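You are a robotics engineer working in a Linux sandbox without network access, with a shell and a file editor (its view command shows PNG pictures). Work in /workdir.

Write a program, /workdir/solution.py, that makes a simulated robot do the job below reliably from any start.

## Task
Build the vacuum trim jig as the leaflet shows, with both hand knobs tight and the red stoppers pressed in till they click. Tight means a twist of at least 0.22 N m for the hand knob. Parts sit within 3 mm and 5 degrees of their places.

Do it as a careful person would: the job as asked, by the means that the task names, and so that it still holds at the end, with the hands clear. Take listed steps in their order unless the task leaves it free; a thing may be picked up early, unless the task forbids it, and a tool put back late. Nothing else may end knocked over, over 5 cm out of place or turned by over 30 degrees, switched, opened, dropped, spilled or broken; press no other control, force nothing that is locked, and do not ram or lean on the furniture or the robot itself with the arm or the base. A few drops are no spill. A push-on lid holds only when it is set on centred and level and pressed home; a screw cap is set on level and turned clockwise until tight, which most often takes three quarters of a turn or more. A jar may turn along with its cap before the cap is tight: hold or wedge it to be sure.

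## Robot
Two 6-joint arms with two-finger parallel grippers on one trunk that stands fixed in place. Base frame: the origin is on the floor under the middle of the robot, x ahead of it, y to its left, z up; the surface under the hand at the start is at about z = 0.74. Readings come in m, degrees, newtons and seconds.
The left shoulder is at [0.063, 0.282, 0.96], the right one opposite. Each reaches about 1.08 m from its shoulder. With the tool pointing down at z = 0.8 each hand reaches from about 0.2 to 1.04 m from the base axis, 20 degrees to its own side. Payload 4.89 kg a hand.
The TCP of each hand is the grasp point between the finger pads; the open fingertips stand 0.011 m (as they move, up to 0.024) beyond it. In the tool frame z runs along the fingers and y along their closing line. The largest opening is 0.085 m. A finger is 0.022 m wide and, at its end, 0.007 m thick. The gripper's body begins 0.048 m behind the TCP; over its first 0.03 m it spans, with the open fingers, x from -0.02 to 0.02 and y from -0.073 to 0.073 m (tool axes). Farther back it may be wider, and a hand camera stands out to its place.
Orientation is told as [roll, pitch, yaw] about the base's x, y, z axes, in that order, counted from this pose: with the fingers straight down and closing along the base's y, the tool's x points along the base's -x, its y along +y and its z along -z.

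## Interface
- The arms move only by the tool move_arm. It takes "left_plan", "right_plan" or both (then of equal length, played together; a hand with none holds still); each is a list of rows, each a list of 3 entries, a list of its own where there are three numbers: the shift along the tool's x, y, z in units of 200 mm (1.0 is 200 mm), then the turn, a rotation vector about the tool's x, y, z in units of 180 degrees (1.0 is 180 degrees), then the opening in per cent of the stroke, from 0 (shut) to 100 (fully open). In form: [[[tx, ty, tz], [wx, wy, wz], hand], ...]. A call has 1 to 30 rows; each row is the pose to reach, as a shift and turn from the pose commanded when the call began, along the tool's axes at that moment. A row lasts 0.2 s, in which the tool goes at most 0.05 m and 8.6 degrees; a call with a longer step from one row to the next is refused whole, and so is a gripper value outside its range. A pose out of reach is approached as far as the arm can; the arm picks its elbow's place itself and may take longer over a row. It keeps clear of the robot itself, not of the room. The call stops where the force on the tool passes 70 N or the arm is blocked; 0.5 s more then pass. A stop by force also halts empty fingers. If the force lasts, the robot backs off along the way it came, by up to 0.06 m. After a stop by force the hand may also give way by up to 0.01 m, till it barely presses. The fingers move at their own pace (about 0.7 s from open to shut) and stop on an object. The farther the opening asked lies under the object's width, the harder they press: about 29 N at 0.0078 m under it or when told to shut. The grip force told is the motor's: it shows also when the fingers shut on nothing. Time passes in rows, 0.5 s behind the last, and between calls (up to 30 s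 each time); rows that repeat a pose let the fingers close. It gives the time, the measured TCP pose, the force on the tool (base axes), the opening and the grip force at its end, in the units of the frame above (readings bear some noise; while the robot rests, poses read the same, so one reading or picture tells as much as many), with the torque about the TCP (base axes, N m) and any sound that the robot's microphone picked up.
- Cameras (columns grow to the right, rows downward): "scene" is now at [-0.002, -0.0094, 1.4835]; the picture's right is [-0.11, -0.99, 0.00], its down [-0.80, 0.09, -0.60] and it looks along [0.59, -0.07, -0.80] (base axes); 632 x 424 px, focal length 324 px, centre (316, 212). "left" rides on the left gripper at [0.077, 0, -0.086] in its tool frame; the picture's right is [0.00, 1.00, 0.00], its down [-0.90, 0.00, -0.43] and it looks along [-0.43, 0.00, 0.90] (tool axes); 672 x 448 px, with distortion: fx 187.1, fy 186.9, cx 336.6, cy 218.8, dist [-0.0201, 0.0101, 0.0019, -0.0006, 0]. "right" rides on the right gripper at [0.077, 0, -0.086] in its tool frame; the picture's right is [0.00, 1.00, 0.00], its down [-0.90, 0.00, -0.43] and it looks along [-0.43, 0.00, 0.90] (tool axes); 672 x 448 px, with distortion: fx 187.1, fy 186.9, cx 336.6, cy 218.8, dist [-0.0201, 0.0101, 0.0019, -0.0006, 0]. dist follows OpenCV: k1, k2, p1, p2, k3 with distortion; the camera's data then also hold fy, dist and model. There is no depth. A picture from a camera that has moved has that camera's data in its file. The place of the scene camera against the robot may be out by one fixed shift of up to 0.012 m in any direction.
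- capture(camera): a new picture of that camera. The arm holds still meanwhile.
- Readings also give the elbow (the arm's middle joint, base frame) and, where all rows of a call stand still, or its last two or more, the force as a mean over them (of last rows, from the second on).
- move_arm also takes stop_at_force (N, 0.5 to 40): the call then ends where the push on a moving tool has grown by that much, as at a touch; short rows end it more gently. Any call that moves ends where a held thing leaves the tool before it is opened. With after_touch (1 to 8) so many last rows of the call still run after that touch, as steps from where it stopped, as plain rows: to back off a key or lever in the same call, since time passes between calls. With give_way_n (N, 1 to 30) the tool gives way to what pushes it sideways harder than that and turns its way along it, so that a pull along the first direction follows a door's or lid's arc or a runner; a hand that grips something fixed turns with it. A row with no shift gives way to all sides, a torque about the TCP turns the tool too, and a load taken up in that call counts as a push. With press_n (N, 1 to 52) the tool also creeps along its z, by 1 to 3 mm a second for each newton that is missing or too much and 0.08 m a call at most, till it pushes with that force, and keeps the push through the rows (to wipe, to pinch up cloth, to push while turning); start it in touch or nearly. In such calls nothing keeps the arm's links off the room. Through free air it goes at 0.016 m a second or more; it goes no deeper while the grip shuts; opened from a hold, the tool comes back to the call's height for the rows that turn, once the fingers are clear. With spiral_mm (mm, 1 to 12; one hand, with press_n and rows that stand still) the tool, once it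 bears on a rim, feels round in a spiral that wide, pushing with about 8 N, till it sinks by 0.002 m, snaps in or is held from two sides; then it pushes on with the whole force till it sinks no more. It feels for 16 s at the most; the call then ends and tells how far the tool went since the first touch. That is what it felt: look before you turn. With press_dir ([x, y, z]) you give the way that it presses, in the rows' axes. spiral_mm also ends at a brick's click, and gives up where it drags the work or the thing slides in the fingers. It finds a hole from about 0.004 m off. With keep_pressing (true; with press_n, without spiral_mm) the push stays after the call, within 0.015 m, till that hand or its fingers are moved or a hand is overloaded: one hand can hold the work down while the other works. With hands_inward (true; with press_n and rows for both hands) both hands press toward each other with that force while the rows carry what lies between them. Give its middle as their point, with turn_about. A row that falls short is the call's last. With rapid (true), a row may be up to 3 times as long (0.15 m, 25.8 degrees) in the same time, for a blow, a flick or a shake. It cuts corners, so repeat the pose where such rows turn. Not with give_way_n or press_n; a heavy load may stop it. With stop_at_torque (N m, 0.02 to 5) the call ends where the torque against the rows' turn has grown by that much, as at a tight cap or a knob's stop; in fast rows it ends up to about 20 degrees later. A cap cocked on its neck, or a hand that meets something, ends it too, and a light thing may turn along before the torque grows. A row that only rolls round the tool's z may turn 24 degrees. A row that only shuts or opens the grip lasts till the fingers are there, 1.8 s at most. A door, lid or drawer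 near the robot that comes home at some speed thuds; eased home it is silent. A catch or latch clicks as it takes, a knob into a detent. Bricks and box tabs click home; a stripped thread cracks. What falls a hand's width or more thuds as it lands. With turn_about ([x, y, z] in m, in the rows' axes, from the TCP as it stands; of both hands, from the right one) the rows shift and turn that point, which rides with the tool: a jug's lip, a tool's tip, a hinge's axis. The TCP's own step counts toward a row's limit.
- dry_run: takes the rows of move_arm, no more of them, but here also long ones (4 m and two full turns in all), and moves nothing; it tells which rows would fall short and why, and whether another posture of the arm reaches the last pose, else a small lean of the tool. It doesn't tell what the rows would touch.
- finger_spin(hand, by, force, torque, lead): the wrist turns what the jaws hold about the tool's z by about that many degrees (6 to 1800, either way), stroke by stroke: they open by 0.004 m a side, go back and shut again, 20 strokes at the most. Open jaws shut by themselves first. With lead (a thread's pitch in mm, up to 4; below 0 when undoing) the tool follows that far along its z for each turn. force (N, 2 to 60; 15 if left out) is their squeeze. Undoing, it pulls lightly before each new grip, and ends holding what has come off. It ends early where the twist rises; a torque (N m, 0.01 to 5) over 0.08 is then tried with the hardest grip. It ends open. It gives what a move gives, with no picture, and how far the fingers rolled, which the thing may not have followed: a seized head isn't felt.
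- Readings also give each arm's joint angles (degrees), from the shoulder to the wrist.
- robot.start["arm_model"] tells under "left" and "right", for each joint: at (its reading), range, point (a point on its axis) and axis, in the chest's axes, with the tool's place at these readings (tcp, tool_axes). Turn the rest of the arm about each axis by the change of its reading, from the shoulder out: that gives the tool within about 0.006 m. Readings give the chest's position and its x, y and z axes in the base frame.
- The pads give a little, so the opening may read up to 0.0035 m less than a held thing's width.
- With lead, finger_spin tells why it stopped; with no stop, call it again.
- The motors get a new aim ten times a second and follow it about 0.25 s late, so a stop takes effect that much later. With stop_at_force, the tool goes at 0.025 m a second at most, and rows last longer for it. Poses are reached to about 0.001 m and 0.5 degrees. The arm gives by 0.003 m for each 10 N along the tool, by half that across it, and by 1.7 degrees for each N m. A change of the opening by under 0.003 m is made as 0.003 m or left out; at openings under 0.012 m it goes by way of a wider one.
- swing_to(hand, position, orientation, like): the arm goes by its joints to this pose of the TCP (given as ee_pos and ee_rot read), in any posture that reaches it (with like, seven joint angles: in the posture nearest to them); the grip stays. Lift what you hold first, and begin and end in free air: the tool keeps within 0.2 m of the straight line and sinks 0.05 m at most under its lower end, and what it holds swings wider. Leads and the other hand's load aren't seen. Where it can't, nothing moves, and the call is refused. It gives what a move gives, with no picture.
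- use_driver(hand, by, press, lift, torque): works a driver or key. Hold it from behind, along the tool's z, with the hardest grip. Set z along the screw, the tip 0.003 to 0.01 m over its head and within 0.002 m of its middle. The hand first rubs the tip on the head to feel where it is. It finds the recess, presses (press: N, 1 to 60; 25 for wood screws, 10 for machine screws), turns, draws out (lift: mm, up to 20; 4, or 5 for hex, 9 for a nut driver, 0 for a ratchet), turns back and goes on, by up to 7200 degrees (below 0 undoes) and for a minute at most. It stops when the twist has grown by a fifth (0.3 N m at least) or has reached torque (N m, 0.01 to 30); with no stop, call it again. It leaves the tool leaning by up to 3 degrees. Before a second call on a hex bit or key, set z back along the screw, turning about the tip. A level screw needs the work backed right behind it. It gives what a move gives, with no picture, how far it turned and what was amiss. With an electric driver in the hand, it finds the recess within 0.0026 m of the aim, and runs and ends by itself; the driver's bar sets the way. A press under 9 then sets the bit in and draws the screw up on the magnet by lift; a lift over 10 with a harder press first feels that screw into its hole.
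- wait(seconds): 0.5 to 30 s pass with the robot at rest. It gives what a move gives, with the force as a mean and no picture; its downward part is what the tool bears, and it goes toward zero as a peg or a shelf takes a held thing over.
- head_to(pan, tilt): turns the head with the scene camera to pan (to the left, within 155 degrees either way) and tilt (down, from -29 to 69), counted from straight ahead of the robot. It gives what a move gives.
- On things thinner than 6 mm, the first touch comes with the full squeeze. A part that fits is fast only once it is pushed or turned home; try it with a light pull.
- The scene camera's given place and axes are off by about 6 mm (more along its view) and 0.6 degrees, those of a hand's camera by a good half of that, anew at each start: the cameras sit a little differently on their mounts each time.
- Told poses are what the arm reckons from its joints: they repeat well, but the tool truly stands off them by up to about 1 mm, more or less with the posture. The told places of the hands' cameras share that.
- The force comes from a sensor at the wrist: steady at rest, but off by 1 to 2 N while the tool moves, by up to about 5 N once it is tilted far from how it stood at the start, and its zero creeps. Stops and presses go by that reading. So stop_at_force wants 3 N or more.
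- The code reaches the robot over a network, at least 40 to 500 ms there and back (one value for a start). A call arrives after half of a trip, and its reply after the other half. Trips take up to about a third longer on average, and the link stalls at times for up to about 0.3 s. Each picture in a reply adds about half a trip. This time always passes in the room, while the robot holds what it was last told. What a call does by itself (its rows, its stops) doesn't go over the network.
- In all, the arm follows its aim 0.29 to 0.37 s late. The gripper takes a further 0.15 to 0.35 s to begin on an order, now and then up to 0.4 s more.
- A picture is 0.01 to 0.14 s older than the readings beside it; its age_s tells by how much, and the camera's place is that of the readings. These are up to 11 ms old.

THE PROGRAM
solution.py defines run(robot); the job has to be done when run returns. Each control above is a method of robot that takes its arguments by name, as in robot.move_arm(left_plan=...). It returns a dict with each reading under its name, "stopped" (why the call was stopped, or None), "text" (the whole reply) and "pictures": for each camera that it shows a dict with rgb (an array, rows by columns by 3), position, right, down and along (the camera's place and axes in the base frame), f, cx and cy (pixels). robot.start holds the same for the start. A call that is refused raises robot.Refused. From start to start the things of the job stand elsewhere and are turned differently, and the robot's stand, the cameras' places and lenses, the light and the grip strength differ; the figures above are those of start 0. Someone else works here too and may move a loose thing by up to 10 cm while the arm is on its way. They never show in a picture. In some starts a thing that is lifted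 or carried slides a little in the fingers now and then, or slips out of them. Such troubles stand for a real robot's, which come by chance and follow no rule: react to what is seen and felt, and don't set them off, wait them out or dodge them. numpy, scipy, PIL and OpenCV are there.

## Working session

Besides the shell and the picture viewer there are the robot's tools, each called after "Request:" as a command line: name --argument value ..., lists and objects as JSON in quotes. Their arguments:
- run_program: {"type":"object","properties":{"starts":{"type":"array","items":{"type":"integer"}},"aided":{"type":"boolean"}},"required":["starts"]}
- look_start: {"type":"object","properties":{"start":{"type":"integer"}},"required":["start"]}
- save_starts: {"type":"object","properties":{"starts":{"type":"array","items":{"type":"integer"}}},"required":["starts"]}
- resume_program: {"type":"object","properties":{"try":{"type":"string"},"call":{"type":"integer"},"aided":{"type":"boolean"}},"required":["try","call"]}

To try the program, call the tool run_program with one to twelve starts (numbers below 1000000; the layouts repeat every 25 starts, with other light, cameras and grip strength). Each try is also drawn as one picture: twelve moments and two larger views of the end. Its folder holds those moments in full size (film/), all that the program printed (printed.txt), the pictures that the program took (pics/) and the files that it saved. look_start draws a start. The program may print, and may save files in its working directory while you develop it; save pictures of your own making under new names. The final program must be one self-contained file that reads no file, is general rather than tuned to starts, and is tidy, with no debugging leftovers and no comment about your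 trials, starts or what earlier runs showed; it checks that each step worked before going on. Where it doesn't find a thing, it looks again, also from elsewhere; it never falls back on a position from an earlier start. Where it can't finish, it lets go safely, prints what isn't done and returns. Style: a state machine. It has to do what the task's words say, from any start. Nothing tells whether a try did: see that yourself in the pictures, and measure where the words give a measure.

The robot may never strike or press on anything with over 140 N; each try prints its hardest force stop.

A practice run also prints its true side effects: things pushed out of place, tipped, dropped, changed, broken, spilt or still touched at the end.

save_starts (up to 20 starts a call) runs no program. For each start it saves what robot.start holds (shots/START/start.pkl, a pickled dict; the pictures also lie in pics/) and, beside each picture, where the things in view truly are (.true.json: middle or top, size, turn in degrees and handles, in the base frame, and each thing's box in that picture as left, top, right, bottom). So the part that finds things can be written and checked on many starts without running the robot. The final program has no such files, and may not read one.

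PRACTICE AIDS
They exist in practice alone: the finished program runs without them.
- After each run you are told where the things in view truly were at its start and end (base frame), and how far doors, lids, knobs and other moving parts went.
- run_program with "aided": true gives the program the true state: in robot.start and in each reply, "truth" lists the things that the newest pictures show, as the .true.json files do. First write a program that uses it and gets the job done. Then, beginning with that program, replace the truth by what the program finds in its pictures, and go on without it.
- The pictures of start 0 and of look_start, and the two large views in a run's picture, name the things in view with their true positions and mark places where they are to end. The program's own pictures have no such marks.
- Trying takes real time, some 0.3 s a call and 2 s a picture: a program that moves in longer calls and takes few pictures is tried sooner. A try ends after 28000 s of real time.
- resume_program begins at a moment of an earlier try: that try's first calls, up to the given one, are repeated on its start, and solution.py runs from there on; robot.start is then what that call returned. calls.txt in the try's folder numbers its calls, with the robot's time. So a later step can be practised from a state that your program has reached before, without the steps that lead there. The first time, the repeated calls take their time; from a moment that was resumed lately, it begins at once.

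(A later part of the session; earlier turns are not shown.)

```bash
cd /workdir; wc -l src/*.py; ls; cat tools/build.sh
```

```text
   152 src/a_kin.py
   197 src/b_shape.py
   161 src/c_parts.py
    45 src/d_hand.py
   362 src/e_view.py
   130 src/f_find.py
   248 src/g_small.py
   277 src/h_plan.py
   178 src/i_arm.py
   171 src/j_job.py
   499 src/k_job.py
    33 src/x1.py
    86 src/x2.py
    30 src/x3.py
    20 src/x4.py
    20 src/x5.py
    14 src/x6.py
    29 src/xlib.py
    39 src/xrig.py
    59 src/y_dev.py
  2750 total
__pycache__
pics
runs
shots
solution.py
src
start0
tools
view
#!/bin/bash
cd /workdir
if [ "$1" = final ]; then cat src/[a-w]_*.py | grep -v '#D$' > solution.py; else cat src/[a-w]_*.py src/y_dev.py $@ > solution.py; fi
python -m py_compile solution.py && wc -l solution.py
```

```bash
cd /workdir; cat src/k_job.py
```

```text
# ---------------------------------------------------------------- the job

PATIENCE = 14    # setbacks in a row after which the job is given up
TRIAL_OFFSETS = [np.zeros(2)] * 2 + [reach * np.array([np.cos(a), np.sin(a)]) for reach in (0.0006, 0.0012)
                                     for a in np.radians((0, 180, 90, 270, 45, 225, 135, 315))]


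class Job:
    """The state machine: each state is a method that returns the next one, or None at the end."""

    def __init__(self, robot):
        self.robot, self.arms = robot, [Arm(robot, hand) for hand in HANDS]
        self.scene = self.bench = self.arm = self.failure = None
        self.step = self.part = self.transfer = self.seat = self.drop = self.goal = self.shelf = None
        self.stroke_start = self.idle_torque = None
        self.views, self.hints, self.unclicked, self.snags = [], [], [], Counter()
        self.setbacks = self.scans = self.trials = self.strokes = 0

    def run(self, state):
        while state:
            checkpoint(self, state)  #D
            try:
                state = state()
            except (Upset, self.robot.Refused) as upset:
                note('UPSET', upset)  #D
                state = self.recover if self.setback(str(upset)) < 2 * PATIENCE else None
        if self.failure:
            undone = self.bench.open_seats if self.bench else [(step, None) for step in LEAFLET]
            print(f'Not done ({self.failure}):', ', '.join(step.kind for step, _ in undone))

    def setback(self, why, weight=1):
        self.setbacks += weight
        note('SETBACK', self.setbacks, why)  #D
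        if self.setbacks > PATIENCE:
            self.failure = self.failure or why
        return self.setbacks

    # ---- moving and looking

    def obstacles(self, but=None):
        return self.bench.obstacles(but) if self.bench else []

    def take_over(self, arm):
        """Makes an arm the working one; the other goes out of its way."""
        if self.arm not in (None, arm):
            self.go(self.arm.home)
        self.arm = arm

    def go(self, goal):
        self.arm.travel(goal, self.obstacles(self.arm.load))

    def look_at(self, point, height, slant, arms=None, **wishes):
        """A new view of a point by a hand camera, in a list that is empty if there is no place for one."""
        ways = [(*arm.viewpoint(point, height, slant, self.obstacles(), **wishes), arm) for arm in arms or self.arms]
        _, tool, arm = min(ways, key=lambda way: way[0] + 1.2 * (way[2] is not self.arm))
        if tool is None:
            return []
        self.take_over(arm)
        self.go(tool)
        return [arm.look()]

    def look_round(self, point, count, height):
        views = []
        for _ in range(count):
            views += self.look_at(point, point[2] + height, 20, earlier=views)
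        return views

    def scan(self, arm):
        """Views of all of the bench that is nearest to an arm, from other places at each scan."""
        views, aside = [], 0.065 * (self.scans % 2)
        for k, x in enumerate(np.arange(-0.39 - aside, 0.46, 0.13)):
            for y in (-0.2, -0.04, 0.13)[::(-1) ** k]:
                point = apply(self.bench.frame, (x, y - aside / 2, 0))
                if arm is min(self.arms, key=lambda arm: np.linalg.norm((point - arm.kinematics.shoulder)[:2])):
                    views += self.look_at(point, TABLE + 0.15, 6, [arm])
        return views

    def lose(self, part):
        """Takes a part to lie at an unknown place near the one where it was last."""
        note('LOST', part.kind)  #D
        if part in self.bench.loose:
            self.bench.loose.remove(part)
        self.hints.append(part.middle)

    # ---- states: getting to know the bench

    def find_base(self):
        for arm in self.arms:
            self.take_over(arm)
        self.go(self.arm.home)
        self.arm = None
        zone = Region(pose(TABLE * UP), (0.25, 1.15), (-0.85, 0.85))
        for head in (None, (0, 50), (25, 45), (-25, 45)):
            if head:
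                self.robot.head_to(pan=head[0], tilt=head[1])
            self.scene = View(self.robot.capture(camera='scene')['pictures']['scene'], Camera())
            self.scene.camera.balance([self.scene], zone.points(0.02).reshape(-1, 3))
            guesses = find_flat([self.scene], ['base'], np.eye(4), 0.025, zone, 3, [])
            if guesses and guesses[0][0].borne_out:
                self.bench = Bench(guesses[0][1], self.scene)
                return self.calibrate_cameras
        self.failure = 'the base was not found'
        return self.finish

    def calibrate_cameras(self):
        """Finds the base exactly, and by it the places of the hands' cameras; each then scans its side."""
        bench, base = self.bench, self.bench.base
        self.arms = [arm for arm in self.arms if np.linalg.norm((base.middle - arm.kinematics.shoulder)[:2]) < 0.97]
        self.views, rough = [], base.pose
        for arm in self.arms:
            self.take_over(arm)
            views = []
            for x, spin in ((0, 0), (0.1, 120), (0, 60), (0, -60), (-0.1, -120)):
                views += self.look_at(apply(bench.frame, (x, -0.03, 0)), TABLE + 0.16, 6, [arm], spins=[spin])
            arm.camera.balance(views, bench.region(0.45, -0.26, 0.2).points(0.02).reshape(-1, 3))
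            guesses = find_flat(views[:1], ['base'], np.eye(4), 0.025, bench.region(0.28, -0.2, 0.2), 2, [])
            if not guesses:
                raise Upset('a hand camera does not show the base')
            calibrate(views, [guesses[0][1]], (20, 15, 11, 8, 6, 4, 3, 2, 1.4, 1.4))
            turns = [Thing('base', guesses[0][1].pose @ flat_pose(0, 0, 0, yaw)) for yaw in (0, 180)]
            base.pose = max(turns, key=lambda thing: Rating(views, thing).evidence).pose
            note('mount', (inverse(CAMERA_MOUNT) @ arm.camera.mount)[:3, 3] * 1e3, 'base', base.pose[:3, 3] * 1e3, yaw_of(base.pose), Rating(views, base).edges)  #D
            if Rating(views, base).edges < IN_SIGHT:
                arm.camera = Camera()
                raise Upset('a hand camera could not be calibrated')
            if arm is self.arms[0]:
                alike = min((thing.pose for thing in turns), key=lambda T: gap(T, rough)[1])
                self.scene.tool = alike @ inverse(rough) @ self.scene.tool
                bench.set_frame(self.scene)
            self.views += views + self.scan(arm)
        return self.survey

    def survey(self):
        """Finds the parts in a scan of the bench; where some are missing, notes the spots that want a closer look."""
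        views = self.views or [view for arm in self.arms for view in self.scan(arm)]
        self.views, self.scans = [], self.scans + 1
        bench, region = self.bench, self.bench.region(0.52, -0.275, 0.25)
        bench.recognise(views, region)
        if bench.missing():
            fresh = [view.discounting(bench.things()) for view in views]
            self.hints = loose_spots(fresh, bench.things(), region, len(bench.missing()) + 3)
        return self.choose

    def search(self):
        """Looks closely round a spot where something may have changed."""
        spot = self.hints.pop(0)
        spot = np.r_[spot[:2], top_of(self.bench.built, spot[None])[0] + 0.015]
        note('search', apply(inverse(self.bench.frame), spot) * 1e3)  #D
        views = self.look_round(spot, 3, 0.08)
        if views:
            self.bench.recognise(views, Region(flat_pose(*spot[:2], TABLE, 0), (-0.14, 0.14), (-0.14, 0.14)))
        if not self.bench.missing():
            self.hints = []
        return self.choose

    # ---- states: taking a part

    def choose(self):
        if self.failure or not self.bench.open_seats:
            return self.finish
        if self.hints:
            return self.search
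        if self.unclicked:
            return self.press
        self.step = self.bench.open_seats[0][0]
        mine = [thing for thing in self.bench.loose if thing.kind == self.step.kind]
        if not mine:
            self.setback(f'no {self.step.kind} was found', 3)
            return self.survey
        self.part = min(mine, key=lambda thing: self.snags[thing])
        return self.inspect if self.part.kind in SMALL else self.plan

    def inspect(self):
        """Close looks at a small part, for what it is and just how it lies."""
        bench, part, others = self.bench, self.part, self.bench.things(self.part)
        upright = part.pose[2, 2] > 0.999
        views = [view.discounting(others) for view in self.look_round(part.middle, 2 if upright else 3, 0.06)]
        if not views:
            return self.plan
        guesses = [settled(views, Thing(part.kind, part.pose.copy()), others)]
        if not upright or guesses[0].rating.edges < 0.6:
            guesses += identify(views, part.middle, sorted({step.kind for step, _ in bench.open_seats} & set(SMALL)), others)
        best = max(guesses, key=lambda guess: guess.worth * (1 if guess.thing.kind == part.kind else 0.7))
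        note('inspect', part.kind, 'moved %.1f %.1f' % (np.linalg.norm(part.middle - best.thing.middle) * 1e3, angle_between(part.pose[:3, 2], best.thing.pose[:3, 2])), 'tilt %.0f' % angle_between(best.thing.pose[:3, 2], UP), ' '.join('%s %.0f/%.2f' % (g.thing.kind, g.worth, g.rating.edges) for g in guesses))  #D
        keep('inspect', views, others + [best.thing])  #D
        if best.worth > 12 and best.thing.kind == part.kind:
            part.pose = best.thing.pose
            return self.plan
        self.setback(f'the {part.kind} is not where it was')
        for thing in [part] + [t for t in bench.loose if t.kind == best.thing.kind != part.kind and best.worth > 12]:
            self.lose(thing)
        return self.choose

    def plan(self):
        """Picks the arm, the grasp and the seat; or a place to put the part down, where one grasp won't do."""
        bench, part, step, obstacles = self.bench, self.part, self.step, self.obstacles(self.part)
        screwed = part.kind == 'knob'
        drops = np.arange({'gasket': 0.004, 'long wall': 0.002}.get(part.kind, 0), step.drop + 1e-4, 0.003)
        ends = [(seat, drop, T) for mine, seat in bench.open_seats if mine is step for drop in drops
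                for T in symmetric(part.kind, shifted(bench.base.pose @ seat, drop * UP), screwed) if T[2, 2] > 0]
        source = Stop(face_grasps(part.kind), symmetric(part.kind, part.pose), 0, self.arms, obstacles)
        target = Stop(face_grasps(part.kind), np.array([end[2] for end in ends]), [150 * end[1] for end in ends],
                      self.arms, obstacles, screwed)
        self.transfer = Transfer(source, target)
        self.seat, self.drop, _ = ends[self.transfer.choice]
        cost, region = self.transfer.cost, bench.region(0.42, -0.225, 0.2)
        if cost > 7:
            leg, whole = relay_transfer(part.kind, source, target, self.arms, obstacles, region)
            if whole < cost:
                self.transfer, self.seat, cost = leg, None, whole
        if cost > 14 and part.kind in SMALL:
            leg = pinch_transfer(part, self.arms, obstacles, region)
            if leg and leg.cost + 10 < cost:
                self.transfer, self.seat, cost = leg, None, leg.cost
        way = self.transfer
        note('plan', part.kind, way.arm.hand, 'cost %.1f' % cost, 'tilts %.0f %.0f' % tuple(angle_between((T @ way.grasp)[:3, 2], -UP) for T in (way.start, way.end)), 'w', way.grasps.width, 'seat', 'ASIDE %.0f' % angle_between(way.end[:3, 2], UP) if self.seat is None else self.seat[:3, 3] * 1e3, 'drop', self.drop)  #D
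        if np.isfinite(cost):
            part.pose = way.start
            return self.fetch
        self.snags[part] += 1
        self.setback(f'the hand finds no way to take the {part.kind}', 3)
        return self.choose

    def widest_opening(self, tool, width):
        """The widest opening round a part that keeps the fingers clear of its neighbours."""
        for space in np.arange(WIDEST_GAP, LEAST_GAP, -0.001):
            if hand_room(self.arm, *hand_hull(width, width + 2 * space), tool[None], self.obstacles(self.part))[0] > 0.002:
                return width + 2 * space
        return width + 2 * LEAST_GAP

    def fetch(self):
        part, way, arm, others = self.part, self.transfer, self.transfer.arm, self.bench.things(self.part)
        self.take_over(arm)
        arm.opening = self.widest_opening(part.pose @ way.grasp, way.grasps.width)
        self.go(backed_off(part.pose @ way.grasp, 0.045))
        view, before = arm.look(), part.pose
        refine([view], [part], NUDGED, NEAR, others)
        rating = Rating([view], part, others)
        note('fetch', part.kind, 'moved %.1f %.1f' % (gap(before, part.pose)[0] * 1e3, gap(before, part.pose)[1]), 'edges %.2f colour %.2f len %.0f' % (rating.edges, rating.colour, rating.length))  #D
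        keep('fetch', [view], self.bench.things())  #D
        if rating.length > 10 and rating.edges < IN_SIGHT - 0.1 * self.setbacks:
            self.setback(f'the {part.kind} is not where it was')
            self.lose(part)
            return self.choose
        tool = part.pose @ way.grasp
        if not arm.feel([backed_off(tool, 0.03), tool], SLOW, 6):
            arm.play([0])
            note('gripped %.1f for %.1f' % (arm.width * 1e3, way.grasps.width * 1e3), arm.reading[arm.hand + '_grip_force'])  #D
            if -0.004 < arm.width - way.grasps.width < 0.0025:
                arm.load, arm.hold = part, pose((inverse(arm.tool) @ tool)[:3, 3] * (1, 0, 1)) @ inverse(way.grasp)
                self.shelf = way.end if self.seat is None else None
                return self.set_aside if self.seat is None else self.carry
        arm.shunned.append(tool)
        self.snags[part] += 1
        self.setback(f'the fingers did not get hold of the {part.kind}')
        self.let_go()
        self.hints.append(part.middle)
        return self.choose

    def check_hold(self, view):
        """Measures how the part sits between the fingers."""
        arm, part, others = self.arm, self.part, self.bench.things(self.part)
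        if arm.width < self.transfer.grasps.width - 0.005:
            raise Upset(f'the {part.kind} has left the fingers')
        expected = part.pose
        refine([view], [part], IN_HAND, NEAR, others, view.tool[:3, :3])
        rating = Rating([view], part, others)
        if rating.edges < IN_SIGHT:
            other = Thing(part.kind, slid_pose(view, Thing(part.kind, expected), others))
            note('SLID? %.2f -> %.2f' % (rating.edges, Rating([view], other, others).edges), gap(other.pose, expected))  #D
            if Rating([view], other, others).edges > rating.edges + 0.12:
                part.pose = other.pose
        note('hold', (inverse(view.tool) @ part.pose - arm.hold)[:3, 3] * 1e3, np.degrees(rotvec((inverse(view.tool) @ part.pose)[:3, :3] @ arm.hold[:3, :3].T)), 'edges %.2f colour %.2f' % (rating.edges, rating.colour))  #D
        arm.hold = inverse(view.tool) @ part.pose
        keep('hold', [view], self.bench.things())  #D

    def let_go(self):
        arm = self.arm
        opening = self.widest_opening(arm.tool, max(self.transfer.grasps.width, round(arm.width - 0.001, 3)))
        arm.load = None
        arm.play([opening, *paced([arm.aim, backed_off(arm.aim, 0.045)], GENTLE)], rapid=True)

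    def set_aside(self):
        """Puts the part down on the bench: where the plan says, or else wherever the present hold allows."""
        arm, part, obstacles = self.arm, self.part, self.obstacles(self.part)
        self.setback(f'the {part.kind} had to be put down too often')
        if self.shelf is None:
            self.shelf = way_down(arm, self.transfer.grasps, self.transfer.start, obstacles, self.bench.region(0.42, -0.225, 0.2))
        self.go(shifted(self.shelf, 0.025 * UP) @ inverse(arm.hold))
        self.check_hold(arm.look())
        tool = self.shelf @ inverse(arm.hold)
        if not arm.kinematics.reaches(tool) or hand_room(arm, *hand_hull(arm.width, arm.width), tool[None], obstacles)[0] < -0.001:
            tool = shifted(arm.aim, -0.025 * UP)
        arm.feel([shifted(tool, 0.012 * UP), shifted(tool, -0.001 * UP)], (0.003, 3), 4)
        note('aside', part.kind, 'foot %.1f' % ((part.corners[:, 2].min() - TABLE) * 1e3), arm.force)  #D
        self.let_go()
        part.pose = shifted(part.pose, (top_of(obstacles, part.middle[None])[0] - part.corners[:, 2].min()) * UP)
        self.shelf = None
        if part.kind not in SMALL:
            self.hints.append(part.middle)
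        return self.choose

    # ---- states: fitting a part

    def tool_for(self, goal, height):
        """The tool's pose that holds the part at a height over a goal."""
        return shifted(set_on(self.part.kind, self.part.pose, goal), height * UP) @ inverse(self.arm.hold)

    def height_over(self, goal):
        """How far the highest point of the part's foot stands over its seat."""
        corners = self.part.corners
        foot = corners[(corners - self.part.middle) @ self.part.pose[:3, 2] * np.sign(self.part.pose[2, 2])
                       < -self.part.shape.middle[2] + 0.001]
        return foot[:, 2].max() - goal[2, 3]

    def carry(self):
        self.go(shifted(self.transfer.end, (self.step.entry - self.drop + 0.012) * UP) @ inverse(self.arm.hold))
        return self.aim

    def aim(self):
        """Brings the part right over its seat; after tries that failed, a little to one side after another."""
        arm, part, step, bench = self.arm, self.part, self.step, self.bench
        view = arm.look()
        self.check_hold(view)
        if bench.jig_in(view)[0] < 60:
            arm.move(shifted(arm.aim, bench.frame[:3, :3] @ (0, -0.08, 0.01)))
            view = arm.look()
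        self.goal = bench.sight_seat(view, step, self.seat)
        offset = TRIAL_OFFSETS[self.trials % len(TRIAL_OFFSETS)] * (2 if part.kind == 'knob' else 1)
        tool = self.tool_for(shifted(self.goal, self.goal[:3, :2] @ offset), step.entry + 0.002)
        low = self.tool_for(self.goal, min(self.drop + 0.004, step.entry - 0.003))
        if not arm.kinematics.reaches(low) or hand_room(arm, *hand_hull(arm.width, arm.width), low[None], self.obstacles(part))[0] < -0.001:
            note('BAD HOLD')  #D
            return self.set_aside
        if gap(arm.aim, tool)[0] > 0.02 or gap(arm.aim, tool)[1] > 4:
            arm.move(shifted(tool, 0.012 * UP))
        arm.settle(tool, step.guides + (part.pose[2, 2] < 0) * 2 * part.shape.middle)
        return self.thread if part.kind == 'knob' else self.insert

    def insert(self):
        arm, part, step, goal = self.arm, self.part, self.step, self.goal
        rep = lambda tag: note(tag, 'part off', (inverse(goal) @ part.pose)[:3, 3] * 1e3, np.degrees(rotvec((inverse(goal) @ part.pose)[:3, :3])), 'F', arm.force, 'T', arm.torque)  #D
        rep('over')  #D
        arm.lower(self.height_over(goal) - max(step.entry - 0.004, self.drop), CREEP, 4)
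        rep('entered')  #D
        if self.height_over(goal) < step.entry - 0.001:
            arm.lower(self.height_over(goal) - self.drop, (0.003, 1), 8)
            rep('home')  #D
            self.check_hold(arm.look())
            note('height %.1f' % (self.height_over(goal) * 1e3))  #D
            if self.height_over(goal) < step.entry - 0.002:
                return self.draw_near if part.kind == 'nest' else self.release
        return self.withdraw

    def withdraw(self):
        note('RETRY', self.part.kind)  #D
        way = self.goal[2, 3] + self.step.entry + 0.008 - self.part.corners[:, 2].min()
        self.arm.move(shifted(self.arm.aim, way * UP), SLOW)
        self.trials += 1
        if self.trials > 2 * len(TRIAL_OFFSETS):
            self.failure = f'the {self.part.kind} does not go in'
        return self.set_aside if self.failure or self.trials % 7 == 0 else self.aim

    def draw_near(self):
        """Slides the jig by its nest, a little, if a hand could not stand upright over one of the studs."""
        bench = self.bench
        tools = [pose(apply(bench.base.pose, seat[:3, 3] + 0.055 * UP), FINGERS_DOWN)
                 for step, seat in bench.open_seats if step.kind == 'knob']
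        shift = shift_into_reach(bench.base, tools, self.arms, [t for t in self.obstacles(self.part) if t not in bench.built])
        note('shift', shift * 1e3)  #D
        if shift.any():
            before = self.arm.tool
            self.arm.feel([shifted(self.arm.aim, shift)], (0.003, 1), 30)
            bench.move_jig(self.arm.tool @ inverse(before) @ bench.base.pose)
        return self.release

    def stroke(self, degrees, pace, **options):
        """Turns the hand about the stud, clockwise, and follows the thread down."""
        shares = np.linspace(0, 1, int(np.ceil(abs(degrees) / pace)) + 1)[1:]
        return self.arm.play([shifted(turned_about(self.arm.aim, self.goal[:3, 3], -share * degrees),
                                      -share * degrees / 360 * PITCH * UP) for share in shares], **options)

    def thread(self):
        """Sets the knob on its stud and gives it half a turn; a light pull tells whether the thread has taken."""
        arm = self.arm
        free, self.idle_torque = arm.force[2], arm.torque[2]
        arm.lower(0.007, CREEP, 4)
        note('touch', (inverse(self.goal) @ self.part.pose)[:3, 3] * 1e3)  #D
        self.stroke_start, self.strokes = arm.aim, 1
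        self.stroke(180, 8, press_n=4, press_dir=(-arm.aim[2, :3]).tolist())
        down = arm.aim
        arm.move(shifted(down, 0.005 * UP), CREEP)
        note('pull %.1f' % (arm.force[2] - free))  #D
        if arm.force[2] - free < -3:
            arm.play([shifted(down, 0.001 * UP)])
            return self.tighten
        arm.move(shifted(arm.aim, 0.006 * UP))
        self.stroke(-180, 15, rapid=True)
        self.trials += 1
        return self.withdraw

    def tighten(self):
        """A half turn from a new grip; once the twist rises, small steps till the knob is tight."""
        arm, part = self.arm, self.part
        start = shifted(self.stroke_start, -min(self.strokes * PITCH / 2, 0.006) * UP)

        def turned():
            return (yaw_of(start) - yaw_of(arm.aim) + 45) % 360 - 45

        arm.load = None
        back = [turned_about(arm.aim, self.goal[:3, 3], share * turned()) for share in np.arange(1, 10) / 10]
        arm.play([KNOB_SWING, *back, start, start, 0], rapid=True)
        if abs(arm.width - self.transfer.grasps.width) > 0.004:
            raise Upset('the knob has left its stud')
        self.strokes += 1
        twists = [0]
        if self.stroke(180 - turned(), 15, stop_at_torque=0.16, rapid=True):
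            while turned() < 174 and max(twists) < TIGHT and len(twists) < 30:
                self.stroke(6, 6)
                twists.append(arm.torque[2] - self.idle_torque)
                if len(twists) > 4 and max(twists[:-3]) > max(0.26, max(twists[-3:]) - 0.005):
                    twists.append(TIGHT)
        note('stroke', self.strokes, 'turned %.0f' % turned(), np.array(twists), 'twist %.2f' % (arm.torque[2] - self.idle_torque), arm.force, 'w %.1f' % (arm.width * 1e3))  #D
        part.pose = set_on('knob', arm.tool @ arm.hold, self.goal)
        if max(twists) >= TIGHT:
            return self.release
        if self.strokes > 18:
            raise Upset('the knob does not get tight')
        return self.tighten

    def release(self):
        self.let_go()
        return self.verify

    def verify(self):
        """Checks that the part sits in its seat; if not, it counts as loose again."""
        bench, part, others = self.bench, self.part, self.bench.things(self.part)
        for second in (False, True):
            views = self.look_round(part.middle, 1, 0.07) if second else [self.arm.look()]
            for view in views:
                seen = bench.sight_jig(view)
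                meant = set_on(part.kind, part.pose, seen @ self.seat)
                free, level = Thing(part.kind, meant), Thing(part.kind, meant)
                refine([view], [free], spread(0.002, 1.5), NEAR, others)
                refine([view], [level], IN_SEAT, NEAR, others)
                rating = Rating([view], free, others)
                note('SEATED', part.kind, (free.pose - meant)[:3, 3] @ seen[:3, :3] * 1e3, np.degrees(rotvec(free.pose[:3, :3] @ meant[:3, :3].T)), 'level', (level.pose - meant)[:3, 3] @ seen[:3, :3] * 1e3, 'edges %.2f colour %.2f' % (rating.edges, rating.colour))  #D
                keep('seated', [view], others + [free])  #D
                if rating.edges > IN_SIGHT and max(np.divide(gap(free.pose, meant), (0.0027, 4))) < 1:
                    part.pose = bench.base.pose @ inverse(seen) @ level.pose
                    bench.build_in(part, self.seat, inverse(seen) @ meant)
                    self.setbacks = self.trials = 0
                    self.unclicked += [part] * (part.kind == 'stopper')
                    return self.choose
        self.setback(f'the {part.kind} does not sit in its seat')
        refine(views or [view], [part], FREE, WIDE, others)
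        if Rating(views or [view], part, others).edges < IN_SIGHT:
            self.lose(part)
        return self.choose

    def press(self):
        """Pushes a stopper home with the shut fingertips till it is heard to click."""
        arm, stopper = self.arm, self.unclicked[0]
        tool = press_pose(arm, stopper, self.obstacles(stopper))
        arm.opening = 0
        self.go(shifted(tool, 0.01 * UP))
        arm.feel([shifted(tool, -0.016 * UP)], (0.002, 1), min(32 + 4 * self.setbacks, 40))
        note('press height %.1f' % ((arm.tool[2, 3] - tool[2, 3]) * 1e3), arm.force, 'tilt %.0f' % angle_between(tool[:3, 2], -UP))  #D
        if any(sound in arm.reading['text'].partition('heard')[2] for sound in ('snap', 'click')):
            self.unclicked.remove(stopper)
            self.setbacks = 0
        else:
            self.setback('a stopper does not click', 4)
        arm.move(shifted(tool, 0.03 * UP))
        return self.choose

    # ---- states: troubles, and the end

    def recover(self):
        """After a knock, a slip or a surprise: the hand draws back, and that place is looked at anew."""
        arm = self.arm
        if arm is None:
            return self.finish if self.failure else self.find_base
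        if arm.load and arm.width < self.transfer.grasps.width - 0.005:
            self.lose(arm.load)
            arm.load = None
        elif self.scans:
            self.hints.append(arm.tool[:3, 3])
        if not arm.load:
            arm.opening = min(arm.width + 0.006, STROKE)
        arm.move(backed_off(arm.aim, 0.04), SLOW)
        self.shelf = None
        return self.set_aside if arm.load else self.choose if self.scans or self.failure else self.find_base

    def finish(self):
        if self.arm:
            self.go(self.arm.home)
```

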